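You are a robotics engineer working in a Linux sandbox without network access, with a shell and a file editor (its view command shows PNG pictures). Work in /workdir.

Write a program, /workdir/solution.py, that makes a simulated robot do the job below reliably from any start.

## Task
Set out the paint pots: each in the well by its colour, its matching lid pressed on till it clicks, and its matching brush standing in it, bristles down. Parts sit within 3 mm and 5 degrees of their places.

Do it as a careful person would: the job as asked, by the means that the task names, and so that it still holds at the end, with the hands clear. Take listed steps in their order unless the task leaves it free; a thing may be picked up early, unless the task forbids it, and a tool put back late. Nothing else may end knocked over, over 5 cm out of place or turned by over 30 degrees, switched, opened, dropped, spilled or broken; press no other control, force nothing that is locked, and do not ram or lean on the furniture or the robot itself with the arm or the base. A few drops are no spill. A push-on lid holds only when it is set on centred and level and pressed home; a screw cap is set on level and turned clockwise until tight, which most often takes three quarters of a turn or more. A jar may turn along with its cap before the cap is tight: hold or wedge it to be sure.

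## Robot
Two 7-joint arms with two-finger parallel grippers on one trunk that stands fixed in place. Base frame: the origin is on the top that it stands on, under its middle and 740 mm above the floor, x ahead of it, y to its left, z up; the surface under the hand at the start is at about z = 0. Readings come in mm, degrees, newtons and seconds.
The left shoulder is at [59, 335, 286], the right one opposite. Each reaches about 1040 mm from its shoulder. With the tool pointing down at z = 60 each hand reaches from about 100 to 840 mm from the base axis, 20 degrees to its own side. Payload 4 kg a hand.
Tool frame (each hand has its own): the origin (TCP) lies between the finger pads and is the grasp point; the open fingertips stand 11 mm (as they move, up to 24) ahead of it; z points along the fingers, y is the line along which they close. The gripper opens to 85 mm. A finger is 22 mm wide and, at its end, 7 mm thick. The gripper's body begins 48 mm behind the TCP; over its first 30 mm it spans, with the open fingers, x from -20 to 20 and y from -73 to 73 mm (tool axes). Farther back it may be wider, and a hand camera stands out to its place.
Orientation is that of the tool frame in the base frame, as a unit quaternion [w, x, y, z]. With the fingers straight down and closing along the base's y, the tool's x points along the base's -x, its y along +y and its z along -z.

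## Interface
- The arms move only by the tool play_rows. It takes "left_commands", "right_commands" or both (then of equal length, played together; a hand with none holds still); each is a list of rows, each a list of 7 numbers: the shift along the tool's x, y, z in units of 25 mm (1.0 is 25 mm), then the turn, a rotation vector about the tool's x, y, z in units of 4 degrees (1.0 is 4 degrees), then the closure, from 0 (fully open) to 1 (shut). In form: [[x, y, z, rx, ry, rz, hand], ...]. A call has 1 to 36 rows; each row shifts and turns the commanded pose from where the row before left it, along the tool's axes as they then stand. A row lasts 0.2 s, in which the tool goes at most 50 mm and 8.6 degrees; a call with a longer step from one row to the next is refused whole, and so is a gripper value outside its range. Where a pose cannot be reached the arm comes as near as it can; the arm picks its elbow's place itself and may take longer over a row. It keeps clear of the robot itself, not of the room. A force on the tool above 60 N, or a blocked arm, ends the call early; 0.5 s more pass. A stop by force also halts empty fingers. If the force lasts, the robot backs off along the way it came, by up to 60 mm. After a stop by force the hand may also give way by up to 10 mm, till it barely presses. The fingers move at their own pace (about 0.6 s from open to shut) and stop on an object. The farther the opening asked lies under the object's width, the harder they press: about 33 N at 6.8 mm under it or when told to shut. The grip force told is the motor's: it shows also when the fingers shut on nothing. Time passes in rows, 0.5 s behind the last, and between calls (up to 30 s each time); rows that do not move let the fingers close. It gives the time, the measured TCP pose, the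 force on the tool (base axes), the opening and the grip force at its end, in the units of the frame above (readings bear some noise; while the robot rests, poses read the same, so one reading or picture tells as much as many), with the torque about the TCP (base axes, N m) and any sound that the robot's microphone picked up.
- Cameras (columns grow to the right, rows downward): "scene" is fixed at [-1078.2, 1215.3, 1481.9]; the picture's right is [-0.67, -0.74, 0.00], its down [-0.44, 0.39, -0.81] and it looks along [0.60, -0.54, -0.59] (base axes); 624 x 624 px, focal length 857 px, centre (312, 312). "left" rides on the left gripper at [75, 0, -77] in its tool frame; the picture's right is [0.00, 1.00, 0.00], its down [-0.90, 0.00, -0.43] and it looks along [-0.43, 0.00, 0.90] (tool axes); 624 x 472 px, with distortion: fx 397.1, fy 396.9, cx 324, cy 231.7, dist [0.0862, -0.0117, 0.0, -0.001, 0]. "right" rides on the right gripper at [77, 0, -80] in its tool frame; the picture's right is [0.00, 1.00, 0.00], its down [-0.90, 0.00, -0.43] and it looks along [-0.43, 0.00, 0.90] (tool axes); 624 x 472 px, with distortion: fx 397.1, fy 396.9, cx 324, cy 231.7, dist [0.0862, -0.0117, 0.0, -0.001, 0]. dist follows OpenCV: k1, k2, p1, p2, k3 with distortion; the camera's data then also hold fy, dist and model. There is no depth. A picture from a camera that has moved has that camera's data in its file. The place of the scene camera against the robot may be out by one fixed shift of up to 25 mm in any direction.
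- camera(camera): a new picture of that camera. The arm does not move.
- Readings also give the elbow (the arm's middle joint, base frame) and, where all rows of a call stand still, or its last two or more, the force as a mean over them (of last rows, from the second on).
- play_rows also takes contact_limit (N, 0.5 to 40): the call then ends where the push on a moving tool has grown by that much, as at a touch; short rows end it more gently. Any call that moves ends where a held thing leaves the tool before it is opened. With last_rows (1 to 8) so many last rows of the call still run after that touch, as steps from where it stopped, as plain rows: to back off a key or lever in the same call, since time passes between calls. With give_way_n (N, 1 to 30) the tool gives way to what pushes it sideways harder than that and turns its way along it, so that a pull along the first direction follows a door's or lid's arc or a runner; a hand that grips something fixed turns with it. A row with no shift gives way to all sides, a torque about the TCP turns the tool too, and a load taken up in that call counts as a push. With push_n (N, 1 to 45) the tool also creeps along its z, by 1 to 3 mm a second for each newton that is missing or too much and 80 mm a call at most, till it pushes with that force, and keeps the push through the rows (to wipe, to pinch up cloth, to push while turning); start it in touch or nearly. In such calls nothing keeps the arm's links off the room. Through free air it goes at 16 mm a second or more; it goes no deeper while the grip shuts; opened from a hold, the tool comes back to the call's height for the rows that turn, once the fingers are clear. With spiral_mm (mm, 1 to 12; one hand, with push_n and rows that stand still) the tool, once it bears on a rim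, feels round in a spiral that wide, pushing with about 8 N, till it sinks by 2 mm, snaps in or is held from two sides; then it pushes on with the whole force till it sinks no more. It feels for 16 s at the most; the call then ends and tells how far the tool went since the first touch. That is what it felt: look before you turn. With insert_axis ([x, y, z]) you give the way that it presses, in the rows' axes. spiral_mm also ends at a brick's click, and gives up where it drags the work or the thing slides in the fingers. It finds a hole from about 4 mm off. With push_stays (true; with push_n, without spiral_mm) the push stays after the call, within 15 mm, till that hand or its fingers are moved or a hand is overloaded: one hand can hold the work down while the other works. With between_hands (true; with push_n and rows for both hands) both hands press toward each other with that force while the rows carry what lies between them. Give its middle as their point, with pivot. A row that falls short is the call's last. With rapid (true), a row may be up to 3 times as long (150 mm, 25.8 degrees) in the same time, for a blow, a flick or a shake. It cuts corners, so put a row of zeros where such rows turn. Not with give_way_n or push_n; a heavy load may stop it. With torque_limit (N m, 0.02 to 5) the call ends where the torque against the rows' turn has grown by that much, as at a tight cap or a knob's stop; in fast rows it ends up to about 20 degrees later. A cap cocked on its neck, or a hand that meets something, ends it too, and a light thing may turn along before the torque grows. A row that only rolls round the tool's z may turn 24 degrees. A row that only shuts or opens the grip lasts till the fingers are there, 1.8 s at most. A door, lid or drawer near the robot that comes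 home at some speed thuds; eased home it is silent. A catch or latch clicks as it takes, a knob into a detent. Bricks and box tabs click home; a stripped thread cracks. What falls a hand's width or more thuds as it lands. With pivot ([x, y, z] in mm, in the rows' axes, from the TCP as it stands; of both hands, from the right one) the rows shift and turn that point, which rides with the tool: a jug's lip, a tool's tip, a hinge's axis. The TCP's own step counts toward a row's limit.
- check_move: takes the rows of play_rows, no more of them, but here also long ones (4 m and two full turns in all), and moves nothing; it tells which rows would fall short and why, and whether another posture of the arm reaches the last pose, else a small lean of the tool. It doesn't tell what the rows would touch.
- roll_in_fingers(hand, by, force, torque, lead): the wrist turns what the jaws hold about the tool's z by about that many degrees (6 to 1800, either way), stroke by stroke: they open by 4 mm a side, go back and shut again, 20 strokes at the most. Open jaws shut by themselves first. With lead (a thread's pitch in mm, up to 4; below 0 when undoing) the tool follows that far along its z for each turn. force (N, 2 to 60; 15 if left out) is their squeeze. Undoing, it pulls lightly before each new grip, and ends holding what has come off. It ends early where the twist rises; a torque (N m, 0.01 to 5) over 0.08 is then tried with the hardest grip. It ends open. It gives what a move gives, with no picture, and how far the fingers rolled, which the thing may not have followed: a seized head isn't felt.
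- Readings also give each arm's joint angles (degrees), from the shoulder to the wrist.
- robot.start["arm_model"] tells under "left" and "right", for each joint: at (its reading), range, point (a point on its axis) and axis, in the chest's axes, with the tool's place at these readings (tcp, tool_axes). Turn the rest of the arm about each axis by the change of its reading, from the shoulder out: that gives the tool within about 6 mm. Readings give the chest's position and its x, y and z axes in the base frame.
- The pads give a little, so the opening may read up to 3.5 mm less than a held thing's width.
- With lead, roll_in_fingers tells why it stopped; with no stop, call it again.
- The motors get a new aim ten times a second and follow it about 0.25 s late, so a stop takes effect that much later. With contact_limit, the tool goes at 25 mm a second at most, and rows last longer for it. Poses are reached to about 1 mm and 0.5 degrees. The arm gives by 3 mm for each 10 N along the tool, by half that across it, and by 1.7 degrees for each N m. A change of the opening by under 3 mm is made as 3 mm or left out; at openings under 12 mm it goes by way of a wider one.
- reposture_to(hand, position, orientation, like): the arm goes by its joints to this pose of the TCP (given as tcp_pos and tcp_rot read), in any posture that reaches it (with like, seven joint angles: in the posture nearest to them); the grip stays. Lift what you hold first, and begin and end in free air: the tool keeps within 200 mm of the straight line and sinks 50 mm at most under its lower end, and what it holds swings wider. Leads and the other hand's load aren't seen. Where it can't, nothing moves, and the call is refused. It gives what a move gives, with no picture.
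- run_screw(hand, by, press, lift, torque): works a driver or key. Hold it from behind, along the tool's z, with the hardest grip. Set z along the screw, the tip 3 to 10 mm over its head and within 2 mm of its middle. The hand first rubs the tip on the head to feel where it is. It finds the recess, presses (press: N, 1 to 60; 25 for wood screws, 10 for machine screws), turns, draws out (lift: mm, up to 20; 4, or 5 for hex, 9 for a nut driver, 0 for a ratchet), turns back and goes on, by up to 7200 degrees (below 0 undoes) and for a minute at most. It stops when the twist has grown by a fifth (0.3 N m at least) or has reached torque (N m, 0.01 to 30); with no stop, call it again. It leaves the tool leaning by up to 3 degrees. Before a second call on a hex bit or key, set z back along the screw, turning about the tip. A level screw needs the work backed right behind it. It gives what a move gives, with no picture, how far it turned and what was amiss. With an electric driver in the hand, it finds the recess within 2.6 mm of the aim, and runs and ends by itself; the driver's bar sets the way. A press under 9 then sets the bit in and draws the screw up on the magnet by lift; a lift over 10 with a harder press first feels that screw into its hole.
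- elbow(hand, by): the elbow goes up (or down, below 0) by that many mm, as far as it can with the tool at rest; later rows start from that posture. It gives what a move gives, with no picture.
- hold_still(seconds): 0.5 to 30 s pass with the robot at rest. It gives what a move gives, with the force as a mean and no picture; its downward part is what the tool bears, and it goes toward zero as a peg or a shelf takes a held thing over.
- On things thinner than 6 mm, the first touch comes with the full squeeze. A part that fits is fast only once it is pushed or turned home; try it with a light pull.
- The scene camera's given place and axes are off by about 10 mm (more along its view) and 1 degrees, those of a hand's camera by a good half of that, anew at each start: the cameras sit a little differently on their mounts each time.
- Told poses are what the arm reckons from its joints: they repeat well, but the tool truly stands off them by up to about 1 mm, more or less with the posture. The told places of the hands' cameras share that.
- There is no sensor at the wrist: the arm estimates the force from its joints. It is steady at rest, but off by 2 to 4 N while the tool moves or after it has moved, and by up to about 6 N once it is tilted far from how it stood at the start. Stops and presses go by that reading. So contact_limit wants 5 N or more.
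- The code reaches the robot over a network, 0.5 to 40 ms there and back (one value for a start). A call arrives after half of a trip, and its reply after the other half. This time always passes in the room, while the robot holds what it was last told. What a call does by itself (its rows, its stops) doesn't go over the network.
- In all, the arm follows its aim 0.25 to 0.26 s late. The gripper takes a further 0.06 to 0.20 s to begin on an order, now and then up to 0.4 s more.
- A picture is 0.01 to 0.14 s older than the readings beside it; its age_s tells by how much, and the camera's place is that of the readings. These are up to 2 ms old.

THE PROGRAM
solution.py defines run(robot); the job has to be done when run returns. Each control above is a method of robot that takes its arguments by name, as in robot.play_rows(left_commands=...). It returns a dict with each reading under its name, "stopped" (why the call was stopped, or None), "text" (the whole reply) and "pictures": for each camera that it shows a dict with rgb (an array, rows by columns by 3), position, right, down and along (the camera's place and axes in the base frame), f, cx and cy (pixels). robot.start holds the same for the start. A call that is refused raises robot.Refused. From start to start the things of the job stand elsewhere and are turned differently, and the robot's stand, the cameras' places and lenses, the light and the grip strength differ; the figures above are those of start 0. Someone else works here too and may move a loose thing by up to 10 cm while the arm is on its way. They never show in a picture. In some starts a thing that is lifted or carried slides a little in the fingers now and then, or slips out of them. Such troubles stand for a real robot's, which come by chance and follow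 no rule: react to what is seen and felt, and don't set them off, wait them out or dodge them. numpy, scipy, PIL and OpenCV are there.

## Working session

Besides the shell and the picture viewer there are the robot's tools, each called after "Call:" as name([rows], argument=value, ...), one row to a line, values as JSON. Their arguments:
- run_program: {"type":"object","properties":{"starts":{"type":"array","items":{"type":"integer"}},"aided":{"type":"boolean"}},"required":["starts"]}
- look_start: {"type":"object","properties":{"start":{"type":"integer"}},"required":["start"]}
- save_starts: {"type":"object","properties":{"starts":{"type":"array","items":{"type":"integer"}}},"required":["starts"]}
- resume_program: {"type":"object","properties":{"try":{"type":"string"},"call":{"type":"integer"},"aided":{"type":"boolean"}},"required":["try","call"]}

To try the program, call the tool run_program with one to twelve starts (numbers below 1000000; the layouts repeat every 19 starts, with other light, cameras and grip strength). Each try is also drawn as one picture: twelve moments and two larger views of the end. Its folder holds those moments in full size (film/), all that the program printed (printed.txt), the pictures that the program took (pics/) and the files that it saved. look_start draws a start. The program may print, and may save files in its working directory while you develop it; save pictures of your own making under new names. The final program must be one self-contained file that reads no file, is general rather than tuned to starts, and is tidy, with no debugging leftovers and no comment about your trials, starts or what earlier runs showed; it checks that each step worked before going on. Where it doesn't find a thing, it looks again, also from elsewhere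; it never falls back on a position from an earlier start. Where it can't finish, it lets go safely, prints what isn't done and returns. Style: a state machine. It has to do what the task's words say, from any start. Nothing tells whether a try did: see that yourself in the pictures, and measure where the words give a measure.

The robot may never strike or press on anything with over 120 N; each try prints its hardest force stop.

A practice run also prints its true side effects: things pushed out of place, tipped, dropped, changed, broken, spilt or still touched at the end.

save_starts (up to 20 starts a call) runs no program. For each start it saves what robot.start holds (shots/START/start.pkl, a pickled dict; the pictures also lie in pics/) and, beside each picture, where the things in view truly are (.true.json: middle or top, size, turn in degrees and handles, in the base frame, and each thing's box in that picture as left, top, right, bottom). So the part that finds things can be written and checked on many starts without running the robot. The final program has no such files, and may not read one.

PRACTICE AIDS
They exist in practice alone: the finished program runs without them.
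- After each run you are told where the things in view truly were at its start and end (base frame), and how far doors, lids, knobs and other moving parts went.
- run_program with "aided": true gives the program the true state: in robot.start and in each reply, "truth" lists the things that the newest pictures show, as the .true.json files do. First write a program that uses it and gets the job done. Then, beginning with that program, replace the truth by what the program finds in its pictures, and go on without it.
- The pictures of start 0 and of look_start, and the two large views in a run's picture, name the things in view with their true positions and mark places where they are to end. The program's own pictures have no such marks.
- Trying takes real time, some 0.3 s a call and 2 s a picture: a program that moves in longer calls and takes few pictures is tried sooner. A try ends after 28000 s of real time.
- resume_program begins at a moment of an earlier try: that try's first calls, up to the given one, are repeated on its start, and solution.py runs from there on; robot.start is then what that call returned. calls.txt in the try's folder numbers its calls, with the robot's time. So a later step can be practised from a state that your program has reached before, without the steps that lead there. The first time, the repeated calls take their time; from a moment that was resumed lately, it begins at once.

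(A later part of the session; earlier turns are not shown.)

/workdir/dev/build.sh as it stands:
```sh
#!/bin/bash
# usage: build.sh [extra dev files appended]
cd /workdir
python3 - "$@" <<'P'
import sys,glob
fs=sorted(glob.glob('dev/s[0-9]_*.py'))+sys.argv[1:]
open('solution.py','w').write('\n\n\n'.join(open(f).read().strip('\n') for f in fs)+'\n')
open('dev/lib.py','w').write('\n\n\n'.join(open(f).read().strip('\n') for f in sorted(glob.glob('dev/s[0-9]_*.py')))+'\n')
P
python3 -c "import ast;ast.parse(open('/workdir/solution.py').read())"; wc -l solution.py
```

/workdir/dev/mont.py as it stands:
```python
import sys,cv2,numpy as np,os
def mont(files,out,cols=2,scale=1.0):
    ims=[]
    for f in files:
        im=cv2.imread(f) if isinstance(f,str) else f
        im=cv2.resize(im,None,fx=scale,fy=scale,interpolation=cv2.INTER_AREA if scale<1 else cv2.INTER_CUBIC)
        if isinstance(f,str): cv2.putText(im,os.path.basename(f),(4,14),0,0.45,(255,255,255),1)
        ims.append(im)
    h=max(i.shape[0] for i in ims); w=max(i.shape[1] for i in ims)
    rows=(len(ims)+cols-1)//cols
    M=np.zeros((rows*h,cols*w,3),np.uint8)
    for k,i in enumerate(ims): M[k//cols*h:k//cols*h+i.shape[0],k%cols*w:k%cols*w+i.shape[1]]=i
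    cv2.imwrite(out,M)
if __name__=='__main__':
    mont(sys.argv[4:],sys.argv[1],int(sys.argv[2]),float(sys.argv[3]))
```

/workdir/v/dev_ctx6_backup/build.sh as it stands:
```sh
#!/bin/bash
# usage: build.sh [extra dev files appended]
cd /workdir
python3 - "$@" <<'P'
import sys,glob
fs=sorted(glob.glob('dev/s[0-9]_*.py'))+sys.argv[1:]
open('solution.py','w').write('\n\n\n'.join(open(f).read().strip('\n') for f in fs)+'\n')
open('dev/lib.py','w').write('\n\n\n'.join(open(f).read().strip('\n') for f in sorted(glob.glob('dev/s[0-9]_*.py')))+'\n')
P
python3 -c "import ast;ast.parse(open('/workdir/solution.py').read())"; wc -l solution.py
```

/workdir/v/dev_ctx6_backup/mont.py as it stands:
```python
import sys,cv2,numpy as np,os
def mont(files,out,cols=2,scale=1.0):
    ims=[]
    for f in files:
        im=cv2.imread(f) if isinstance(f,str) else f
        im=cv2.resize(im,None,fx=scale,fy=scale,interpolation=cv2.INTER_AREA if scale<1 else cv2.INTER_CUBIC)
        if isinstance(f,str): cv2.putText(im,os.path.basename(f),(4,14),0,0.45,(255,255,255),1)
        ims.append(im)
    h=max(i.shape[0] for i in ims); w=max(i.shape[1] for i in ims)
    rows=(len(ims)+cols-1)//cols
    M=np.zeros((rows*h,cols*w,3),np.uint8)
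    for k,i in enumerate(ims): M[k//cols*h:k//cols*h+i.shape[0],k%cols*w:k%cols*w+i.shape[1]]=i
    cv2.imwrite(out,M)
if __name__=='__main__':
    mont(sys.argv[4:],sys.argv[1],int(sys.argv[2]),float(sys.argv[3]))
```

View /workdir/v/a.png

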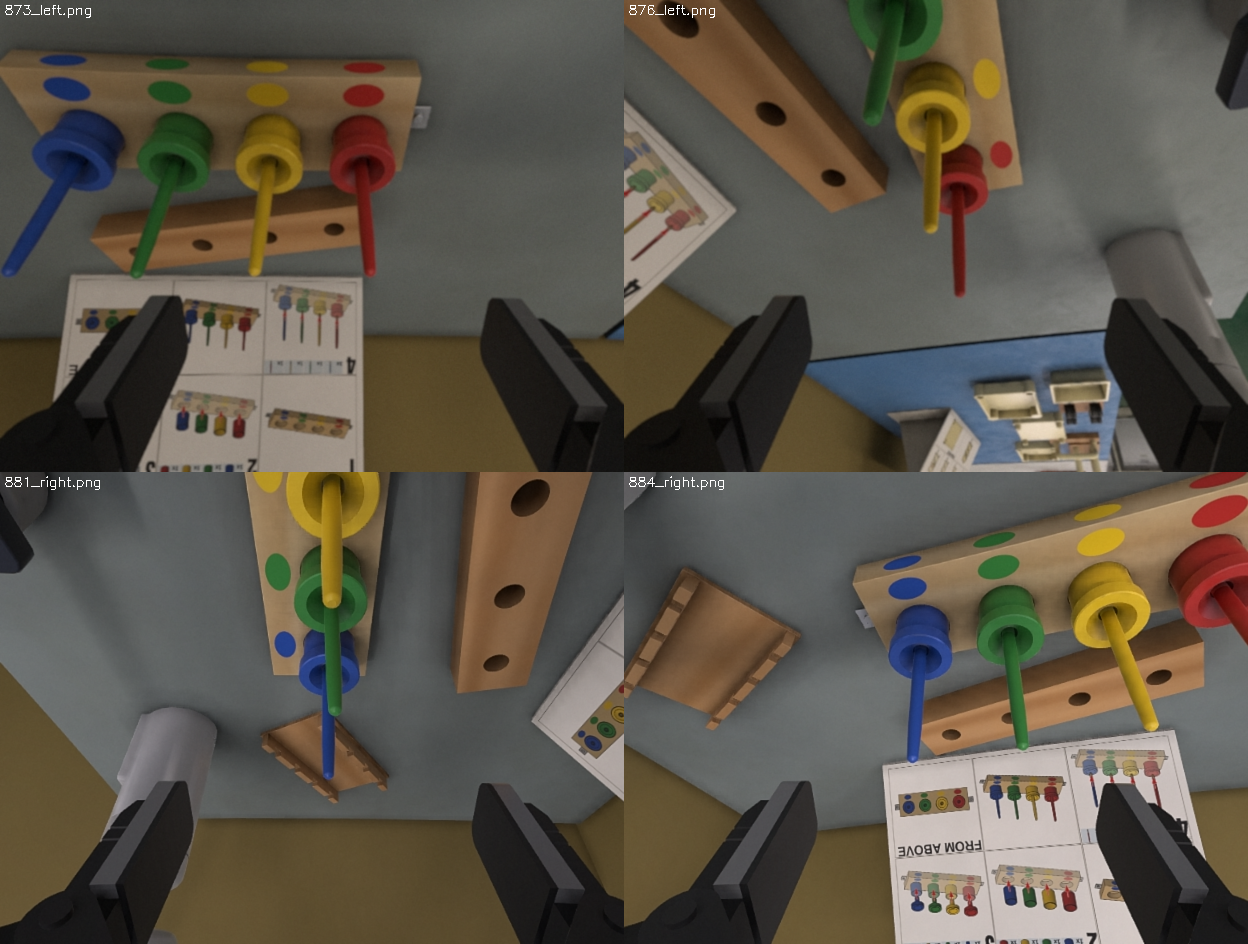

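```bash
cd /workdir; dev/build.sh; python3 dev/lint.py; cmp solution.py v/lib_v3.py && echo same; grep -nE "open\(|pickle|truth|import " solution.py; sed -n 1,480p solution.py
```

```text
2011 solution.py
Counter({120: 24})
same
8:from collections import Counter
9:from contextlib import suppress
10:from dataclasses import dataclass, field, replace
11:from enum import Enum, auto
12:from itertools import combinations, product, takewhile
14:import cv2
15:import numpy as np
16:from scipy.sparse.csgraph import dijkstra
17:from scipy.spatial.transform import Rotation
"""Set out the paint pots: pots into their wells, lids pressed on, brushes stood in them.

The hand cameras are calibrated on the tray and map the table.  Each part is then found, picked
with a grasp that is planned together with its placement, measured in the fingers, placed and
checked.  The state machine that does this is the class Job at the end of the file.
Lengths are in mm and angles in degrees, in the robot's base frame.
"""
from collections import Counter
from contextlib import suppress
from dataclasses import dataclass, field, replace
from enum import Enum, auto
from itertools import combinations, product, takewhile

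import cv2
import numpy as np
from scipy.sparse.csgraph import dijkstra
from scipy.spatial.transform import Rotation

HANDS = ("left", "right")
KINDS = ("pot", "lid", "brush")
COLOURS = ("red", "yellow", "green", "blue")
UP = np.array([0.0, 0.0, 1.0])

# ---------------------------------------------------------------- dimensions of the paint set

TRAY_TOP, WELL_FLOOR, WELL_RADIUS, WELL_PITCH = 28.0, 8.0, 25.4, 80.0
TRAY_NEAR, TRAY_FAR, TRAY_HALF = -60.0, 40.0, 165.0     # the tray's sides, from the row of wells
DOT_OFFSET, DOT_SIZE = -44.0, (10.5, 17.0)              # the colour spot beside each well
BLOCK_SIZE = (70.0, 320.0, 38.0)
REST_SIZE, REST_PLATE, REST_RAIL = (110.0, 200.0, 26.0), 6.0, 45.0
LEAFLET_HALF, LEAFLET_HIGH, LEAFLET_LEAN, LEAFLET_DEEP = 210.0, 265.0, 125.0, 195.0

# Every part is turned about one axis, which points up when the part is in its place.  It is
# given as cylinders (from, to, radius) along that axis, measured from the part's middle.
SHAPE = {
    "pot": [(-30.0, 30.0, 25.0)],
    "lid": [(9.5, 22.5, 28.3), (-22.5, 9.5, 8.8)],
    "brush": [(-80.0, 80.0, 5.5)],
}
HOME_HEIGHT = {"pot": WELL_FLOOR + 30.0, "lid": WELL_FLOOR + 42.5, "brush": WELL_FLOOR + 90.0}


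# ---------------------------------------------------------------- geometry

def unit(v):
    return v / np.maximum(np.linalg.norm(v, axis=-1, keepdims=True), 1e-9)


def turn(axis, degrees):
    """Rotation matrices about an axis; both arguments may be arrays."""
    vector = np.asarray(axis, float) * np.radians(np.asarray(degrees, float))[..., None]
    return Rotation.from_rotvec(vector.reshape(-1, 3)).as_matrix().reshape(vector.shape[:-1] + (3, 3))


def apply(matrix, vector):
    return np.einsum("...ij,...j->...i", matrix, vector)


def angle(a, b):
    return np.degrees(np.arccos(np.clip(np.sum(unit(a) * unit(b), axis=-1), -1, 1)))


def across(axis):
    """Two unit vectors square to an axis, the first one level."""
    level = np.cross(UP, axis)
    level = unit(level) if np.linalg.norm(level) > 1e-3 else np.array([0.0, 1.0, 0.0])
    return level, np.cross(axis, level)


def swing(a, b):
    """The least rotation that takes direction a to direction b."""
    normal = np.cross(a, b)
    return turn(unit(normal) if np.linalg.norm(normal) > 1e-9 else across(a)[0], angle(a, b))


def tool_axes(yaw, tilt=0.0):
    """Tool axes with level jaws.  At yaw 0 the camera is on the robot's side; tilt lifts it."""
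    return turn(UP, yaw) @ turn([0, 1, 0], tilt) @ np.diag([-1.0, 1.0, -1.0])


def grid(*values):
    """All combinations of the values, one flat array for each."""
    return [g.ravel() for g in np.meshgrid(*values, indexing="ij")]


@dataclass
class Pose:
    """Where a part is: its middle and the direction of its axis."""
    centre: np.ndarray
    axis: np.ndarray

    def at(self, along):
        return self.centre + along * self.axis

    def raised(self, height):
        return Pose(self.centre + height * UP, self.axis)

    def tilt(self):
        return angle(self.axis, UP)

    def is_near(self, other, distance, degrees):
        return np.linalg.norm(self.centre - other.centre) < distance and angle(self.axis, other.axis) < degrees

    def seen_from(self, position, axes):
        return Pose(axes.T @ (self.centre - position), axes.T @ self.axis)

    def carried_to(self, position, axes):
        return Pose(position + axes @ self.centre, axes @ self.axis)


def on_table(place, points):
    """Points given in the frame of a thing that stands at place = (x, y, yaw)."""
    return np.asarray(points, float) @ turn(UP, place[2]).T + [place[0], place[1], 0.0]


class Box:
    def __init__(self, place, low, high):
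        low, high = np.array(low, float), np.array(high, float)
        self.axes, self.half = turn(UP, place[2]), (high - low) / 2
        self.centre = on_table(place, (low + high) / 2)
        self.extent = np.abs(self.axes) @ self.half

    def corners(self):
        return self.centre + (np.transpose(grid([-1, 1], [-1, 1], [-1, 1])) * self.half) @ self.axes.T

    def distance(self, points):
        over = np.abs((points - self.centre) @ self.axes) - self.half
        return np.linalg.norm(np.maximum(over, 0), axis=-1) + np.minimum(over.max(axis=-1), 0)


class Wedge(Box):
    """The leaflet: a box cut off by the leaning front sheet, whose foot is at the place."""

    def __init__(self, place):
        super().__init__(place, (0, -LEAFLET_HALF, 0), (LEAFLET_DEEP, LEAFLET_HALF, LEAFLET_HIGH))
        self.foot = on_table(place, (0, 0, 0))
        self.normal = self.axes @ unit(np.array([-LEAFLET_HIGH, 0, LEAFLET_LEAN]))

    def corners(self):
        corners, back = super().corners(), self.axes[:, 0]
        return corners - np.outer(np.maximum((corners - self.foot) @ self.normal, 0) / (self.normal @ back), back)

    def distance(self, points):
        return np.maximum(super().distance(points), (points - self.foot) @ self.normal)


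class Cylinder:
    def __init__(self, a, b, radius):
        a, b = np.array(a, float), np.array(b, float)
        self.centre, self.axis, self.radius = (a + b) / 2, unit(b - a), radius
        self.half = np.linalg.norm(b - a) / 2
        self.extent = np.abs(b - a) / 2 + radius

    def distance(self, points):
        offset = points - self.centre
        along = offset @ self.axis
        radial = np.sqrt(np.maximum(np.sum(offset * offset, axis=-1) - along * along, 0)) - self.radius
        axial = np.abs(along) - self.half
        return np.hypot(np.maximum(radial, 0), np.maximum(axial, 0)) + np.minimum(np.maximum(radial, axial), 0)


class Eased:
    """A solid that is taken to be smaller by a margin."""

    def __init__(self, solid, margin):
        self.solid, self.margin, self.centre, self.extent = solid, margin, solid.centre, solid.extent

    def distance(self, points):
        return self.solid.distance(points) + self.margin


def part_solids(kind, pose):
    return [Cylinder(pose.at(a), pose.at(b), r) for a, b, r in SHAPE[kind]]


def part_points(kind, pose):
    """Points all over a part's surface."""
    u, v = across(pose.axis)
    points = []
    for a, b, r in SHAPE[kind]:
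        s, t = grid(np.linspace(a, b, int((b - a) / 12) + 2), np.linspace(0, 2 * np.pi, int(r / 2) + 4, endpoint=False))
        points.append(pose.centre + np.outer(s, pose.axis) + r * (np.outer(np.cos(t), u) + np.outer(np.sin(t), v)))
    return np.vstack(points)


def distance_to(solids, points, reach=30.0):
    """Distance from each point to the nearest solid, cut off at reach (which may be an array)."""
    flat = points.reshape(-1, 3)
    result = np.broadcast_to(reach, points.shape[:-1]).astype(float).ravel()
    for solid in solids:
        near = np.flatnonzero(np.abs(flat[:, 2] - solid.centre[2]) < solid.extent[2] + result)
        for k in (1, 0):
            near = near[np.abs(flat[near, k] - solid.centre[k]) < solid.extent[k] + result[near]]
        if len(near):
            result[near] = np.minimum(result[near], solid.distance(flat[near]))
    return result.reshape(points.shape[:-1])


@dataclass
class Scene:
    """What is known of the table.  Parts are keyed by (kind, colour)."""
    tray: np.ndarray = None
    block: np.ndarray = None
    rest: np.ndarray = None
    leaflet: np.ndarray = None
    table: np.ndarray = field(default_factory=lambda: np.array([[0.0, 720.0], [-480.0, 480.0]]))    # its x and y bounds
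    wells: dict = field(default_factory=dict)       # colour -> offset along the row
    parts: dict = field(default_factory=dict)
    done: set = field(default_factory=set)          # the parts that were seen to be in their places

    def well(self, colour, height):
        return on_table(self.tray, (0, self.wells[colour], height))

    def home(self, key):
        return Pose(self.well(key[1], HOME_HEIGHT[key[0]]), UP)

    def on_top(self, points, margin=0.0):
        return np.all((points[..., :2] > self.table[:, 0] + margin) & (points[..., :2] < self.table[:, 1] - margin), axis=-1)

    def furniture(self):
        """The solids on the table that are not parts."""
        solids = []
        if self.tray is not None:
            solids.append(Box(self.tray, (TRAY_NEAR, -TRAY_HALF, 0), (TRAY_FAR, TRAY_HALF, TRAY_TOP)))
            solids.append(Box(self.tray, (-22, -TRAY_HALF - 20, 0), (2, TRAY_HALF + 20, 6)))
        if self.block is not None:
            x, y, z = BLOCK_SIZE
            solids.append(Box(self.block, (-x / 2, -y / 2, 0), (x / 2, y / 2, z)))
        if self.rest is not None:
            x, y, z = REST_SIZE
            solids.append(Box(self.rest, (-x / 2, -y / 2, 0), (x / 2, y / 2, REST_PLATE)))
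            solids += [Box(self.rest, (s - 5, -y / 2, 0), (s + 5, y / 2, z)) for s in (-REST_RAIL, REST_RAIL)]
        if self.leaflet is not None:
            solids.append(Wedge(self.leaflet))
        return solids

    def part_solids(self, without=()):
        return [solid for key, pose in self.parts.items() if key not in without for solid in part_solids(key[0], pose)]

    def things(self, without=()):
        return self.furniture() + self.part_solids(without)

    def room(self, floor=0.0):
        """The table (up to the height floor), the walls at two of its edges, and the robot's mast."""
        origin, far = (0, 0, 0), 3000
        solids = [Box(origin, (-far, -far, -far), (far, far, floor)),
                  Box(origin, (-far, -far, 0), (far, self.table[1, 0], far)),
                  Box(origin, (self.table[0, 1], -far, 0), (far, far, far)),
                  Cylinder((0, 0, 0), (0, 0, 100), 52), Box(origin, (-105, -35, 60), (65, 35, 115)),
                  Cylinder((0, 0, 100), (-190, 0, 760), 28), Box(origin, (-260, -90, 720), (-40, 90, 1100))]
        if self.leaflet is None:
            solids.append(Box(origin, (440, -far, 0), (far, far, LEAFLET_HIGH + 10)))
        return solids


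# ---------------------------------------------------------------- the arms and their reach

FULL_OPENING, PAD_HALF = 85.0, 11.0
CAMERA_PLACE = np.array([76.0, 0.0, -78.0])             # in the tool's axes
EASY_ANGLES = np.array([135.0, 100.0, 135.0, 135.0, 135.0, 96.0, 135.0])
STOWED = np.array([0.0, -22.0, 0.0, 75.0, 0.0, 85.0, 90.0])
SOFT_GAP = 12.0                                         # clearance beyond which more is no better


def fingertip(opening):
    """How far the fingertips stand ahead of the TCP."""
    return 24.2 - 13.2 * ((opening - 8.0) / 77.0) ** 2


def hand_spheres(opening):
    """The hand and wrist as spheres (x, y, z, radius) in the tool's axes, safety margins included."""
    tip, y = fingertip(opening), opening / 2
    spheres = []
    for side in (-1, 1):
        spheres += [(x, side * (y + t), tip - z, 1.2)
                    for x in (-PAD_HALF, 0, PAD_HALF) for t in (0, 7) for z in (0, 7, 15, 25, 36)]
        spheres += [(x, side * (y + 13), tip - z, 1.5) for x in (-7, 7) for z in (7, 20, 34)]
        knuckle, link = np.array([y + 21, tip - 50]), np.array([57.0, -64 - 0.28 * opening])
        for x in (-8, 8):
            spheres.append((x, side * (y + 9), tip - 46, 10))
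            spheres += [(x, side * a, b, 14) for a, b in np.linspace(knuckle, link, 4)]
        spheres += [(0, side * 20, -68, 23), (0, side * 22, -90, 24), (-42, side * 8, -96, 19), (-42, side * 8, -110, 19)]
        spheres += [(64, side * 11, -151, 22), (64, side * 33, -151, 22)]
    spheres += [(0, 0, -68, 23), (80, 0, -98, 25), (73, 0, -83, 15), (52, 0, -116, 14)]
    spheres += [(0, 0, z, 45) for z in (-128, -155)] + [(0, 0, z, 52) for z in (-190, -230, -270, -315)]
    return np.array(spheres, float)


class Arm:
    """One arm's kinematics, taken from the robot's own model of it."""

    def __init__(self, start, hand):
        model, chest = start["arm_model"][hand], np.array(start["chest axes"]).T
        origin = np.array(start["chest position"])
        self.side = 1.0 if hand == "left" else -1.0
        self.zero, self.limits = np.array(model["at"]), np.array(model["range"])
        self.points = np.array(model["point"]) @ chest.T + origin
        self.joint_axes = unit(np.array(model["axis"]) @ chest.T)
        self.tcp, self.tool = chest @ model["tcp"] + origin, chest @ np.array(model["tool_axes"]).T
        tcp, self.upright_tool, points, axes = (a[0] for a in self.forward(np.zeros((1, 7))))
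        self.signs = np.sign(axes.sum(axis=1))
        self.shoulder = np.array([*points[0, :2], points[1, 2]])
        self.upper, self.fore, self.last = np.diff([points[1, 2], points[3, 2], points[5, 2], tcp[2]])
        self.column = Cylinder(self.shoulder * [1, 1, 0], self.shoulder + 50 * UP, 52)

    def forward(self, angles):
        """TCP, tool axes, joint points and joint axes for each row of joint angles."""
        rotation, shift = np.tile(np.eye(3), (len(angles), 1, 1)), np.zeros((len(angles), 3))
        points, axes = [], []
        for k in range(7):
            points.append(rotation @ self.points[k] + shift)
            axes.append(rotation @ self.joint_axes[k])
            rotation = rotation @ turn(self.joint_axes[k], angles[:, k] - self.zero[k])
            shift = points[-1] - rotation @ self.points[k]
        return rotation @ self.tcp + shift, rotation @ self.tool, np.stack(points, 1), np.stack(axes, 1)

    def inverse(self, position, axes, swivel, flip):
        """Joint angles (nan if out of reach) with the elbow swung by swivel and the wrist flipped or not."""
        def euler(m, other):
            a, b, c = np.degrees([np.arctan2(m[:, 1, 2], m[:, 0, 2]), np.arccos(np.clip(m[:, 2, 2], -1, 1)),
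                                  np.arctan2(m[:, 2, 1], -m[:, 2, 0])])
            other = np.abs(c) > 90 if other is None else other
            return (a + 180 * other + 180) % 360 - 180, np.where(other, -b, b), (c + 180 * other + 180) % 360 - 180

        line = position - self.last * axes[:, :, 2] - self.shoulder
        span, direction = np.linalg.norm(line, axis=1), unit(line)
        cosine = (span ** 2 - self.upper ** 2 - self.fore ** 2) / (2 * self.upper * self.fore)
        bend = np.degrees(np.arccos(np.clip(cosine, -1, 1)))
        out = apply(turn(direction, swivel), unit(UP - direction * direction[:, 2:]))
        along = (self.upper ** 2 - self.fore ** 2 + span ** 2) / (2 * span)
        z = unit(along[:, None] * direction + np.sqrt(np.maximum(self.upper ** 2 - along ** 2, 1))[:, None] * out)
        y = unit(np.cross(z, direction))
        upper = np.stack([np.cross(y, z), y, z], axis=2)
        wrist = (upper @ turn([0, 1, 0], bend)).transpose(0, 2, 1) @ axes @ self.upright_tool.T
        angles = np.stack([*euler(upper, None), bend, *euler(wrist, flip)], axis=1) * self.signs
        angles[np.abs(cosine) > 1] = np.nan
        return angles

    def follow(self, angles, position, axes):
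        """The joint angles for nearby poses, reached with the least motion as the robot does it."""
        for _ in range(4):
            tcp, tool, points, joint_axes = self.forward(angles)
            error = np.hstack([(position - tcp) / 300, Rotation.from_matrix(axes @ tool.transpose(0, 2, 1)).as_rotvec()])
            rate = np.concatenate([np.cross(joint_axes, tcp[:, None] - points) / 300, joint_axes], axis=2)
            normal = rate.transpose(0, 2, 1) @ rate + 1e-4 * np.eye(6)
            angles = angles + np.degrees(apply(rate, np.linalg.solve(normal, error[..., None])[..., 0]))
        return angles

    def strain(self, angles):
        """The cost of a posture: it grows near joint limits and singular postures."""
        spare = np.minimum(angles - self.limits[:, 0], self.limits[:, 1] - angles)
        cost = np.sum((np.maximum(np.abs(angles) - EASY_ANGLES, 0) / (self.limits[:, 1] - EASY_ANGLES)) ** 2, axis=1) * 4
        cost += (np.maximum(30 - np.abs(angles[:, 5]), 0) / 12) ** 2 + (np.maximum(35 - angles[:, 3], 0) / 12) ** 2
        cost += 0.5 * (angles[:, 5] < 0) + np.abs(angles[:, 2]) / 100
        return np.where(np.all(spare > [6, 6, 6, 2, 6, 4, 6], axis=1), cost, np.inf)

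    def solids(self, angles):
        """The arm as an obstacle for the other one."""
        tcp, tool, points, _ = (a[0] for a in self.forward(angles[None]))
        links = [(self.shoulder, points[3], 65), (points[3], points[5], 60), (points[5], tcp + 25 * tool[:, 2], 95)]
        return [self.column] + [Cylinder(a - 45 * unit(b - a), b + 45 * unit(b - a), r) for a, b, r in links]

    def clearance(self, angles, spheres, solids, position=None, axes=None):
        """The least gap to the solids, and to the arm itself, in each posture (up to SOFT_GAP)."""
        tcp, tool, points, _ = self.forward(angles)
        if position is not None:
            tcp, tool = position, axes
        centres, radii = tcp[:, None] + spheres[:, :3] @ tool.transpose(0, 2, 1), spheres[:, 3]
        gap = (distance_to(solids + [self.column], centres, radii + SOFT_GAP) - radii).min(axis=1)
        shoulder, elbow, wrist = self.shoulder, points[:, 3, None], points[:, 5, None]
        share = np.linspace(0.15, 1, 7)[:, None]
        links = np.concatenate([shoulder + share * (elbow - shoulder), elbow + share[:-1] * (wrist - elbow)], axis=1)
        thick = np.array([68.0] * 5 + [78.0] * 3 + [64.0] * 5)
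        gap = np.minimum(gap, (distance_to(solids, links, thick + SOFT_GAP) - thick).min(axis=1))
        offset, direction = centres - shoulder, unit(elbow - shoulder)
        along = np.clip(np.sum(offset * direction, axis=2), 0, self.upper)
        return np.minimum(gap, (np.linalg.norm(offset - along[..., None] * direction, axis=2) - radii - 55).min(axis=1))

    def postures(self, position, axes, spheres, solids):
        """The best posture for each pose, and its cost (infinite where there is none)."""
        count = len(position)
        best, cost = np.zeros((count, 7)), np.full(count, np.inf)
        for swivel in (0.0, -18.0, 18.0, -36.0, 36.0):
            for flip in (False, True):
                todo = np.flatnonzero(cost > abs(swivel) / 20 + 0.5 * flip)
                if not len(todo):
                    continue
                angles = self.inverse(position[todo], axes[todo], np.full(len(todo), swivel), flip)
                trial = self.strain(np.nan_to_num(angles, nan=999.0)) + abs(swivel) / 30
                keep = trial < cost[todo]
                todo, angles, trial = todo[keep], angles[keep], trial[keep]
                if len(todo):
                    trial += crowding(self.clearance(angles, spheres, solids, position[todo], axes[todo]))
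                    keep = trial < cost[todo]
                    best[todo[keep]], cost[todo[keep]] = angles[keep], trial[keep]
        return best, cost


def crowding(gap):
    return np.where(gap < 0, np.inf, 1.5 * (1 - gap / SOFT_GAP) ** 2)


def hand_clearance(position, axes, spheres, solids):
    centres, radii = position[:, None] + spheres[:, :3] @ axes.transpose(0, 2, 1), spheres[:, 3]
    return (distance_to(solids, centres, radii + SOFT_GAP) - radii).min(axis=1)


# ---------------------------------------------------------------- planning of grasps, views and paths

TRAVEL_HEIGHT = 80.0        # hand and load stay above this between their errands
BACK_OFF = 45.0             # the straight way along the fingers to and from a grasp
MAP_ERROR = 5.0             # on that way, the fingers may graze what is nearer than this
SIGHT_LEAN = 19.5           # the lean, against the fingers, of the camera's best line of sight


@dataclass
class Hold:
    """A way to hold a part: where along its axis, how deep in the fingers, and the openings for it."""
    along: float
    depth: float
    cost: float
    width: float        # of the part there
    squeeze: float      # the opening asked for to hold it
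    opening: float      # the opening on the way to it and from it


HOLDS = {
    "pot": [Hold(*place, 50, 46, 74) for place in ((20, 0, 0.0), (20, -6, 0.3), (8, -6, 1.0))],
    "lid": [Hold(16, *place, 56.7, 50, 76) for place in ((-4, 0.0), (-9, 0.2), (-14.5, 0.4), (-16, 0.9))],
    "brush": [Hold(*place, 11, 0, 32) for place in ((22, -16, 0.0), (12, -16, 0.2), (62, -11, 0.6), (0, -16, 0.8),
                                                    (22, -21, 0.8), (12, -21, 1.0), (45, -21, 1.2), (22, -11, 1.2))],
}
SPARE_HOLDS = {                                         # these serve only to lay a part aside
    "pot": [Hold(*place, 1.5, 50, 46, 59) for place in ((20, -16), (0, -16), (-8, -6), (-20, -6))],
    "lid": [Hold(16, -16, 1.5, 56.7, 50, 64), Hold(16, -19, 3.0, 56.7, 50, 64),
            Hold(-6, -15, 2.0, 17.6, 8, 27), Hold(-6, -20, 2.5, 17.6, 8, 27)],
    "brush": [Hold(along, depth, cost, 11, 0, 22)
              for along in (62, 42, 22, -20, -45) for depth, cost in ((-21, 1.5), (-24, 4.0), (-27, 7.0))],
}
LEANS = np.arange(-135, 136, 15)                        # of the fingers against the part's axis
LEAN_COST = {"pot": 1 / 20, "lid": 1 / 15, "brush": 1 / 45}


@dataclass
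class Reach:
    """A pose of the TCP at a part, and the free poses (with their postures) from which it is reached."""
    position: np.ndarray
    axes: np.ndarray
    hover: np.ndarray           # for the empty hand
    hover_angles: np.ndarray
    lifted: np.ndarray          # for the hand with the part in it
    lifted_angles: np.ndarray
    cost: float


@dataclass
class Plan:
    hand: str
    hold: Hold
    held: Pose                  # the part in the tool's axes
    pick: Reach
    target: Pose
    cost: float
    aside: bool = False         # whether the target is a stop on the way to the part's place


def held_pose(hold, lean):
    axis = tool_axes(0.0, lean)[2]
    return Pose(-hold.along * axis - hold.depth * UP, axis)


def fits(kind, hold, held):
    """Whether the open hand gets to its hold without touching the part, and the pads reach past its axis."""
    way = -np.outer(np.arange(0.0, BACK_OFF, 5.0), UP)
    gaps = hand_clearance(way, np.tile(np.eye(3), (len(way), 1, 1)), hand_spheres(hold.opening), part_solids(kind, held))
    overlap = PAD_HALF * abs(held.axis[2]) + (fingertip(hold.width) + hold.depth) * abs(held.axis[0])
    return gaps.min() > 0 and overlap > 2.5


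def load_spheres(kind, held):
```

Call:
run_program(starts=[1021,1022,1023,1024,1025,1026,1027,1028,1029])

```text
start 1021: the program ran to its end; ended at 1095 s after 701 calls; force stops 0; side effects: none; picture: runs/035_start1021/film.png
truly, at the start (base frame, mm): red paint pot middle [309.0, 233.0, 30.0], turned -26.0 degrees; red chubby brush middle [391.0, -374.0, 24.0], turned -94.0 degrees; yellow paint pot middle [481.0, 345.0, 30.0], turned -161.0 degrees; yellow chubby brush middle [401.0, -225.0, 24.0], turned -94.0 degrees; green paint pot middle [337.0, 312.0, 30.0], turned -180.0 degrees; green chubby brush middle [394.0, -325.0, 24.0], turned -94.0 degrees; blue paint pot middle [93.0, 188.0, 30.0], turned 56.0 degrees; blue chubby brush middle [398.0, -276.0, 24.0], turned -94.0 degrees; red funnel lid middle [414.0, 46.0, 29.0], turned -91.0 degrees; yellow funnel lid middle [456.0, -133.0, 27.0], turned -46.0 degrees; green funnel lid middle [443.0, 225.0, 23.0], turned -142.0 degrees; blue funnel lid middle [412.0, -34.0, 29.0], turned -91.0 degrees; lid block middle [413.0, 6.0, 19.0], turned -91.0 degrees; leaflet middle [653.0, 79.0, 133.0], turned -85.0 degrees; brush rest middle [396.0, -300.0, 13.0], turned -94.0 degrees
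truly, at the end (base frame, mm): red paint pot middle [310.0, 140.0, 38.0], turned -16.0 degrees; red chubby brush middle [310.0, 140.0, 98.0], turned -48.0 degrees; yellow paint pot middle [310.0, 60.0, 38.0], turned 109.0 degrees; yellow chubby brush middle [309.0, 60.0, 98.0], turned 126.0 degrees; green paint pot middle [310.0, -20.0, 38.0], turned 179.0 degrees; green chubby brush middle [310.0, -20.0, 98.0], turned 120.0 degrees; blue paint pot middle [310.0, -100.0, 38.0], turned -24.0 degrees; blue chubby brush middle [310.0, -101.0, 98.0], turned 93.0 degrees; red funnel lid middle [310.0, 140.0, 50.0], turned -63.0 degrees; yellow funnel lid middle [310.0, 60.0, 50.0], turned 15.0 degrees; green funnel lid middle [310.0, -20.0, 50.0], turned 149.0 degrees; blue funnel lid middle [310.0, -100.0, 50.0], turned -94.0 degrees
something on the table has moved
All four paint pots are set out.

start 1022: the program ran to its end; ended at 1189 s after 723 calls; force stops 0; side effects: none; picture: runs/035_start1022/film.png
truly, at the start (base frame, mm): red paint pot middle [235.0, 98.0, 30.0], turned -174.0 degrees; red chubby brush middle [335.0, -544.0, 24.0], turned -101.0 degrees; yellow paint pot middle [261.0, 237.0, 30.0], turned -42.0 degrees; yellow chubby brush middle [365.0, -397.0, 24.0], turned -101.0 degrees; green paint pot middle [117.0, 227.0, 30.0], turned -6.0 degrees; green chubby brush middle [345.0, -495.0, 24.0], turned -101.0 degrees; blue paint pot middle [98.0, 78.0, 30.0], turned 137.0 degrees; blue chubby brush middle [355.0, -448.0, 24.0], turned -101.0 degrees; red funnel lid middle [419.0, -130.0, 28.0], turned -73.0 degrees; yellow funnel lid middle [351.0, -297.0, 29.0], turned -97.0 degrees; green funnel lid middle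 [401.0, 81.0, 23.0], turned 159.0 degrees; blue funnel lid middle [361.0, -218.0, 29.0], turned -97.0 degrees; brush rest middle [350.0, -471.0, 13.0], turned -101.0 degrees; lid block middle [366.0, -178.0, 19.0], turned -97.0 degrees; leaflet middle [618.0, -126.0, 133.0], turned -91.0 degrees
truly, at the end (base frame, mm): red paint pot middle [260.0, -10.0, 38.0], turned -175.0 degrees; red chubby brush middle [261.0, -10.0, 98.0], turned -123.0 degrees; yellow paint pot middle [260.0, -90.0, 38.0], turned -122.0 degrees; yellow chubby brush middle [261.0, -90.0, 98.0], turned -55.0 degrees; green paint pot middle [260.0, -170.0, 38.0], turned -17.0 degrees; green chubby brush middle [260.0, -170.0, 98.0], turned -109.0 degrees; blue paint pot middle [260.0, -250.0, 38.0], turned 148.0 degrees; blue chubby brush middle [260.0, -250.0, 98.0], turned 173.0 degrees; red funnel lid middle [260.0, -10.0, 50.0], turned -73.0 degrees; yellow funnel lid middle [260.0, -90.0, 50.0], turned -48.0 degrees; green funnel lid middle [260.0, -170.0, 50.0], turned 157.0 degrees; blue funnel lid middle [260.0, -250.0, 50.0], turned -99.0 degrees
All four paint pots are set out.

start 1023: the program ran to its end; ended at 895 s after 575 calls; force stops 0; side effects: none; picture: runs/035_start1023/film.png
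truly, at the start (base frame, mm): red paint pot middle [371.0, 304.0, 30.0], turned 144.0 degrees; red chubby brush middle [361.0, -411.0, 24.0], turned -122.0 degrees; yellow paint pot middle [224.0, 459.0, 30.0], turned 59.0 degrees; yellow chubby brush middle [440.0, -283.0, 24.0], turned -122.0 degrees; green paint pot middle [328.0, 425.0, 30.0], turned -81.0 degrees; green chubby brush middle [388.0, -368.0, 24.0], turned -122.0 degrees; blue paint pot middle [235.0, 240.0, 30.0], turned -43.0 degrees; blue chubby brush middle [413.0, -327.0, 24.0], turned -122.0 degrees; red funnel lid middle [444.0, 36.0, 29.0], turned -82.0 degrees; yellow funnel lid middle [465.0, -123.0, 29.0], turned -82.0 degrees; green funnel lid middle [434.0, 115.0, 29.0], turned -82.0 degrees; blue funnel lid middle [455.0, -43.0, 29.0], turned -82.0 degrees; leaflet middle [649.0, -18.0, 133.0], turned -86.0 degrees; lid block middle [450.0, -4.0, 19.0], turned -82.0 degrees; brush rest middle [400.0, -347.0, 13.0], turned -122.0 degrees
truly, at the end (base frame, mm): red paint pot middle [310.0, 140.0, 38.0], turned 143.0 degrees; red chubby brush middle [311.0, 140.0, 98.0], turned -51.0 degrees; yellow paint pot middle [310.0, 60.0, 38.0], turned 69.0 degrees; yellow chubby brush middle [309.0, 60.0, 98.0], turned 131.0 degrees; green paint pot middle [310.0, -20.0, 38.0], turned -82.0 degrees; green chubby brush middle [310.0, -22.0, 98.0], turned 125.0 degrees; red funnel lid middle [310.0, 140.0, 50.0], turned -52.0 degrees; yellow funnel lid middle [310.0, 60.0, 50.0], turned -84.0 degrees; green funnel lid middle [310.0, -20.0, 50.0], turned -88.0 degrees
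All four paint pots are set out.

start 1024: the program ran to its end; ended at 1081 s after 729 calls; force stops 0; side effects: none; picture: runs/035_start1024/film.png
truly, at the start (base frame, mm): red paint pot middle [390.0, 259.0, 30.0], turned -72.0 degrees; red chubby brush middle [341.0, -420.0, 24.0], turned -58.0 degrees; yellow paint pot middle [514.0, 368.0, 30.0], turned 45.0 degrees; yellow chubby brush middle [261.0, -293.0, 24.0], turned -58.0 degrees; green paint pot middle [350.0, 444.0, 30.0], turned 50.0 degrees; green chubby brush middle [315.0, -378.0, 24.0], turned -58.0 degrees; blue paint pot middle [304.0, 273.0, 30.0], turned 132.0 degrees; blue chubby brush middle [289.0, -337.0, 24.0], turned -58.0 degrees; red funnel lid middle [474.0, 38.0, 29.0], turned -90.0 degrees; yellow funnel lid middle [474.0, -122.0, 29.0], turned -90.0 degrees; green funnel lid middle [473.0, 221.0, 23.0], turned -173.0 degrees; blue funnel lid middle [474.0, -42.0, 29.0], turned -90.0 degrees; lid block middle [474.0, -2.0, 19.0], turned -90.0 degrees; leaflet middle [631.0, -21.0, 133.0], turned -92.0 degrees; brush rest middle [302.0, -357.0, 13.0], turned -58.0 degrees
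truly, at the end (base frame, mm): red paint pot middle [310.0, 140.0, 38.0], turned -112.0 degrees; red chubby brush middle [310.0, 140.0, 98.0], turned -30.0 degrees; yellow paint pot middle [310.0, 60.0, 38.0], turned 45.0 degrees; yellow chubby brush middle [310.0, 59.0, 98.0], turned 134.0 degrees; green paint pot middle [310.0, -20.0, 38.0], turned 50.0 degrees; green chubby brush middle [310.0, -21.0, 98.0], turned 87.0 degrees; blue paint pot middle [310.0, -100.0, 38.0], turned 42.0 degrees; blue chubby brush middle [309.0, -100.0, 98.0], turned -152.0 degrees; red funnel lid middle [310.0, 140.0, 50.0], turned -90.0 degrees; yellow funnel lid middle [310.0, 60.0, 50.0], turned -90.0 degrees; green funnel lid middle [310.0, -20.0, 50.0], turned -173.0 degrees; blue funnel lid middle [310.0, -100.0, 50.0], turned -110.0 degrees
All four paint pots are set out.

start 1025: the program ran to its end; ended at 1254 s after 751 calls; force stops 0; side effects: none; picture: runs/035_start1025/film.png
truly, at the start (base frame, mm): red paint pot middle [396.0, 245.0, 30.0], turned 175.0 degrees; red chubby brush middle [301.0, -461.0, 24.0], turned -59.0 degrees; yellow paint pot middle [310.0, 409.0, 30.0], turned 101.0 degrees; yellow chubby brush middle [223.0, -332.0, 24.0], turned -59.0 degrees; green paint pot middle [149.0, 379.0, 30.0], turned -3.0 degrees; green chubby brush middle [275.0, -418.0, 24.0], turned -59.0 degrees; blue paint pot middle [286.0, 321.0, 30.0], turned 94.0 degrees; blue chubby brush middle [250.0, -377.0, 24.0], turned -59.0 degrees; red funnel lid middle [396.0, -9.0, 29.0], turned -79.0 degrees; yellow funnel lid middle [428.0, -165.0, 29.0], turned -79.0 degrees; green funnel lid middle [307.0, 222.0, 23.0], turned -155.0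 degrees; blue funnel lid middle [412.0, -87.0, 29.0], turned -79.0 degrees; leaflet middle [627.0, -95.0, 133.0], turned -91.0 degrees; lid block middle [404.0, -48.0, 19.0], turned -79.0 degrees; brush rest middle [262.0, -397.0, 13.0], turned -59.0 degrees
truly, at the end (base frame, mm): red paint pot middle [260.0, 90.0, 38.0], turned -135.0 degrees; red chubby brush middle [260.0, 90.0, 98.0], turned -122.0 degrees; yellow paint pot middle [260.0, 10.0, 38.0], turned 95.0 degrees; yellow chubby brush middle [260.0, 11.0, 98.0], turned -105.0 degrees; green paint pot middle [260.0, -70.0, 38.0], turned 71.0 degrees; green chubby brush middle [260.0, -70.0, 98.0], turned -110.0 degrees; blue paint pot middle [260.0, -150.0, 38.0], turned 77.0 degrees; blue chubby brush middle [260.0, -151.0, 98.0], turned -140.0 degrees; red funnel lid middle [260.0, 90.0, 50.0], turned -79.0 degrees; yellow funnel lid middle [260.0, 10.0, 50.0], turned -80.0 degrees; green funnel lid middle [260.0, -70.0, 50.0], turned 175.0 degrees; blue funnel lid middle [260.0, -150.0, 50.0], turned -77.0 degrees
pick yellow pot: it did not come up with the hand
pick green pot: it did not come up with the hand
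All four paint pots are set out.

start 1026: the program ran to its end; ended at 1312 s after 742 calls; force stops 0; side effects: none; picture: runs/035_start1026/film.png
truly, at the start (base frame, mm): red paint pot middle [365.0, 172.0, 30.0], turned -107.0 degrees; red chubby brush middle [229.0, -446.0, 24.0], turned -100.0 degrees; yellow paint pot middle [427.0, 354.0, 30.0], turned -87.0 degrees; yellow chubby brush middle [255.0, -298.0, 24.0], turned -100.0 degrees; green paint pot middle [357.0, 431.0, 30.0], turned 91.0 degrees; green chubby brush middle [238.0, -397.0, 24.0], turned -100.0 degrees; blue paint pot middle [66.0, 212.0, 30.0], turned 81.0 degrees; blue chubby brush middle [246.0, -349.0, 24.0], turned -100.0 degrees; red funnel lid middle [406.0, 33.0, 28.0], turned 12.0 degrees; yellow funnel lid middle [405.0, -207.0, 28.0], turned 158.0 degrees; green funnel lid middle [308.0, 290.0, 23.0], turned -109.0 degrees; blue funnel lid middle [359.0, -114.0, 29.0], turned -90.0 degrees; leaflet middle [606.0, 51.0, 133.0], turned -88.0 degrees; lid block middle [360.0, -74.0, 19.0], turned -90.0 degrees; brush rest middle [242.0, -373.0, 13.0], turned -100.0 degrees
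truly, at the end (base frame, mm): red paint pot middle [260.0, 90.0, 38.0], turned -127.0 degrees; red chubby brush middle [260.0, 90.0, 98.0], turned -41.0 degrees; yellow paint pot middle [260.0, 10.0, 38.0], turned 51.0 degrees; yellow chubby brush middle [259.0, 10.0, 98.0], turned 136.0 degrees; green paint pot middle [260.0, -70.0, 38.0], turned -68.0 degrees; green chubby brush middle [260.0, -70.0, 98.0], turned 85.0 degrees; blue paint pot middle [260.0, -150.0, 38.0], turned 71.0 degrees; blue chubby brush middle [260.0, -149.0, 98.0], turned 66.0 degrees; red funnel lid middle [260.0, 90.0, 50.0], turned 51.0 degrees; yellow funnel lid middle [260.0, 10.0, 50.0], turned 178.0 degrees; green funnel lid middle [260.0, -70.0, 50.0], turned -119.0 degrees; blue funnel lid middle [260.0, -150.0, 50.0], turned -101.0 degrees
carry yellow pot: the left arm was stopped: stopped (left hand): the held thing left the tool; the commanded pose is now the measured one
carry yellow pot: the left arm was stopped: stopped (left hand): the held thing left the tool; the commanded pose is now the measured one
All four paint pots are set out.

start 1027: the program ran to its end; ended at 1401 s after 877 calls; force stops 0; side effects: none; picture: runs/035_start1027/film.png
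truly, at the start (base frame, mm): red paint pot middle [364.0, 212.0, 30.0], turned -16.0 degrees; red chubby brush middle [296.0, -470.0, 24.0], turned -98.0 degrees; yellow chubby brush middle [317.0, -321.0, 24.0], turned -98.0 degrees; green chubby brush middle [303.0, -420.0, 24.0], turned -98.0 degrees; blue paint pot middle [175.0, 162.0, 30.0], turned -19.0 degrees; blue chubby brush middle [310.0, -372.0, 24.0], turned -98.0 degrees; red funnel lid middle [392.0, -54.0, 20.0], turned -106.0 degrees; yellow funnel lid middle [318.0, -224.0, 29.0], turned -93.0 degrees; green funnel lid middle [305.0, 103.0, 29.0], turned -172.0 degrees; blue funnel lid middle [323.0, -144.0, 29.0], turned -93.0 degrees; leaflet middle [533.0, -79.0, 133.0], turned -90.0 degrees; brush rest middle [306.0, -396.0, 13.0], turned -98.0 degrees; lid block middle [325.0, -104.0, 19.0], turned -93.0 degrees
truly, at the end (base frame, mm): red paint pot middle [210.0, 40.0, 38.0], turned -57.0 degrees; red chubby brush middle [210.0, 40.0, 98.0], turned -62.0 degrees; yellow paint pot middle [210.0, -40.0, 38.0], turned -76.0 degrees; yellow chubby brush middle [212.0, -39.0, 98.0], turned -56.0 degrees; green paint pot middle [210.0, -120.0, 38.0], turned -38.0 degrees; green chubby brush middle [211.0, -119.0, 98.0], turned -116.0 degrees; blue paint pot middle [210.0, -200.0, 38.0], turned 11.0 degrees; blue chubby brush middle [210.0, -200.0, 98.0], turned -100.0 degrees; red funnel lid middle [210.0, 40.0, 50.0], turned 111.0 degrees; yellow funnel lid middle [210.0, -40.0, 50.0], turned -104.0 degrees; green funnel lid middle [210.0, -120.0, 50.0], turned 120.0 degrees; blue funnel lid middle [210.0, -200.0, 50.0], turned -104.0 degrees
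All four paint pots are set out.

start 1028: the program ran to its end; ended at 929 s after 575 calls; force stops 0; side effects: none; picture: runs/035_start1028/film.png
truly, at the start (base frame, mm): red paint pot middle [486.0, 256.0, 30.0], turned -48.0 degrees; red chubby brush middle [294.0, -406.0, 24.0], turned -60.0 degrees; yellow paint pot middle [395.0, 317.0, 30.0], turned 131.0 degrees; yellow chubby brush middle [220.0, -275.0, 24.0], turned -60.0 degrees; green paint pot middle [193.0, 411.0, 30.0], turned -43.0 degrees; green chubby brush middle [269.0, -362.0, 24.0], turned -60.0 degrees; blue paint pot middle [265.0, 251.0, 30.0], turned -147.0 degrees; blue chubby brush middle [246.0, -320.0, 24.0], turned -60.0 degrees; red funnel lid middle [432.0, 10.0, 29.0], turned -78.0 degrees; yellow funnel lid middle [476.0, -213.0, 20.0], turned 107.0 degrees; green funnel lid middle [477.0, 104.0, 20.0], turned -103.0 degrees; blue funnel lid middle [449.0, -68.0, 29.0], turned -78.0 degrees; leaflet middle [653.0, -61.0, 133.0], turned -84.0 degrees; lid block middle [441.0, -29.0, 19.0], turned -78.0 degrees; brush rest middle [258.0, -341.0, 13.0], turned -60.0 degrees
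truly, at the end (base frame, mm): red paint pot middle [310.0, 140.0, 38.0], turned -98.0 degrees; red chubby brush middle [309.0, 140.0, 98.0], turned -31.0 degrees; yellow paint pot middle [310.0, 60.0, 38.0], turned 111.0 degrees; yellow chubby brush middle [312.0, 60.0, 98.0], turned 149.0 degrees; green paint pot middle [310.0, -20.0, 38.0], turned -22.0 degrees; green chubby brush middle [310.0, -20.0, 98.0], turned 123.0 degrees; blue paint pot middle [310.0, -100.0, 38.0], turned 132.0 degrees; blue chubby brush middle [309.0, -99.0, 98.0], turned -151.0 degrees; red funnel lid middle [310.0, 140.0, 50.0], turned -78.0 degrees; yellow funnel lid middle [310.0, 60.0, 50.0], turned 163.0 degrees; green funnel lid middle [310.0, -20.0, 50.0], turned -111.0 degrees; blue funnel lid middle [310.0, -100.0, 50.0], turned -89.0 degrees
All four paint pots are set out.

start 1029: the program ran to its end; ended at 1262 s after 740 calls; force stops 0; side effects: none; picture: runs/035_start1029/film.png
truly, at the start (base frame, mm): red paint pot middle [427.0, 255.0, 30.0], turned -28.0 degrees; red chubby brush middle [229.0, -357.0, 24.0], turned -85.0 degrees; yellow paint pot middle [377.0, 406.0, 30.0], turned -151.0 degrees; yellow chubby brush middle [215.0, -207.0, 24.0], turned -85.0 degrees; green paint pot middle [275.0, 420.0, 30.0], turned -122.0 degrees; green chubby brush middle [224.0, -307.0, 24.0], turned -85.0 degrees; blue paint pot middle [212.0, 306.0, 30.0], turned -21.0 degrees; blue chubby brush middle [220.0, -259.0, 24.0], turned -85.0 degrees; red funnel lid middle [430.0, 60.0, 29.0], turned -90.0 degrees; yellow funnel lid middle [408.0, -180.0, 23.0], turned -167.0 degrees; green funnel lid middle [430.0, 140.0, 29.0], turned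 -90.0 degrees; blue funnel lid middle [430.0, -20.0, 29.0], turned -90.0 degrees; leaflet middle [645.0, 9.0, 133.0], turned -98.0 degrees; lid block middle [430.0, 20.0, 19.0], turned -90.0 degrees; brush rest middle [222.0, -283.0, 13.0], turned -85.0 degrees
truly, at the end (base frame, mm): red paint pot middle [310.0, 140.0, 38.0], turned -9.0 degrees; red chubby brush middle [308.0, 140.0, 98.0], turned -14.0 degrees; yellow paint pot middle [310.0, 60.0, 38.0], turned 16.0 degrees; yellow chubby brush middle [311.0, 60.0, 98.0], turned 126.0 degrees; green paint pot middle [310.0, -20.0, 38.0], turned -139.0 degrees; green chubby brush middle [309.0, -20.0, 98.0], turned 127.0 degrees; blue paint pot middle [310.0, -100.0, 38.0], turned 10.0 degrees; blue chubby brush middle [308.0, -101.0, 98.0], turned 70.0 degrees; red funnel lid middle [310.0, 140.0, 50.0], turned -61.0 degrees; yellow funnel lid middle [310.0, 60.0, 50.0], turned -129.0 degrees; green funnel lid middle [310.0, -20.0, 50.0], turned -90.0 degrees; blue funnel lid middle [310.0, -100.0, 50.0], turned -89.0 degrees
truly, parts that move: small castor wheel turns from 0 (shut) to 360 (open) degrees: -0 at the start, -0 to -0 on the way, -0 at the end; small castor hood turns from 0 (shut) to 360 (open) degrees: 0 at the start, 0 to 0 on the way, 0 at the end
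pick red pot: it did not come up with the hand
pick red pot: it did not come up with the hand
pick yellow pot: it did not come up with the hand
All four paint pots are set out.
```

```bash
cd /workdir; cmp solution.py v/lib_v3.py && echo same; ls runs | tail -12; for d in runs/035*; do echo $d; cat $d/printed.txt; grep -ci thud $d/calls.txt; done; head -5 runs/035_start1025/calls.txt; cat dev/t42.py; python3 dev/mont.py v/a.png 2 1 $(ls runs/035_start1023/pics/*.png | tail -4)
```

```text
same
034_start704
034_start705
034_start706
035_start1021
035_start1022
035_start1023
035_start1024
035_start1025
035_start1026
035_start1027
035_start1028
035_start1029
runs/035_start1021
something on the table has moved
All four paint pots are set out.
0
runs/035_start1022
All four paint pots are set out.
0
runs/035_start1023
All four paint pots are set out.
0
runs/035_start1024
All four paint pots are set out.
0
runs/035_start1025
pick yellow pot: it did not come up with the hand
pick green pot: it did not come up with the hand
All four paint pots are set out.
0
runs/035_start1026
carry yellow pot: the left arm was stopped: stopped (left hand): the held thing left the tool; the commanded pose is now the measured one
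carry yellow pot: the left arm was stopped: stopped (left hand): the held thing left the tool; the commanded pose is now the measured one
All four paint pots are set out.
0
runs/035_start1027
All four paint pots are set out.
0
runs/035_start1028
All four paint pots are set out.
0
runs/035_start1029
pick red pot: it did not come up with the hand
pick red pot: it did not come up with the hand
pick yellow pot: it did not come up with the hand
All four paint pots are set out.
0
1 0.9 s play_rows
2 2.2 s play_rows
3 5.9 s reposture_to
4 8.5 s reposture_to
5 9.5 s hold_still
import sys,glob,os,json,numpy as np
d=sorted(glob.glob('/workdir/runs/'+sys.argv[1]+'*'))[-1]
a,b=int(sys.argv[2]),int(sys.argv[3])
files=[f for f in sorted(glob.glob(d+'/pics/*.png'),key=lambda f:int(os.path.basename(f).split('_')[0])) if not os.path.basename(f).startswith('000_')]
k=0;out=[]
for l in open(d+'/calls.txt'):
    w=l.split(); n=int(w[0])
    if w[3]=='camera':
        j=json.load(open(files[k][:-3]+'json')); p,al=np.array(j['position']),np.array(j['along']); t=p+al*(25-p[2])/al[2]
        if a<=n<=b: out.append(f"[{n}@{w[1][:-2]} {os.path.basename(files[k])[:-4]} z{p[2]:.0f}->{t[0]:.0f},{t[1]:.0f}]")
        k+=1
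    elif a<=n<=b and w[3]!='hold_still': out.append(w[3][0])
print(' '.join(out))
```

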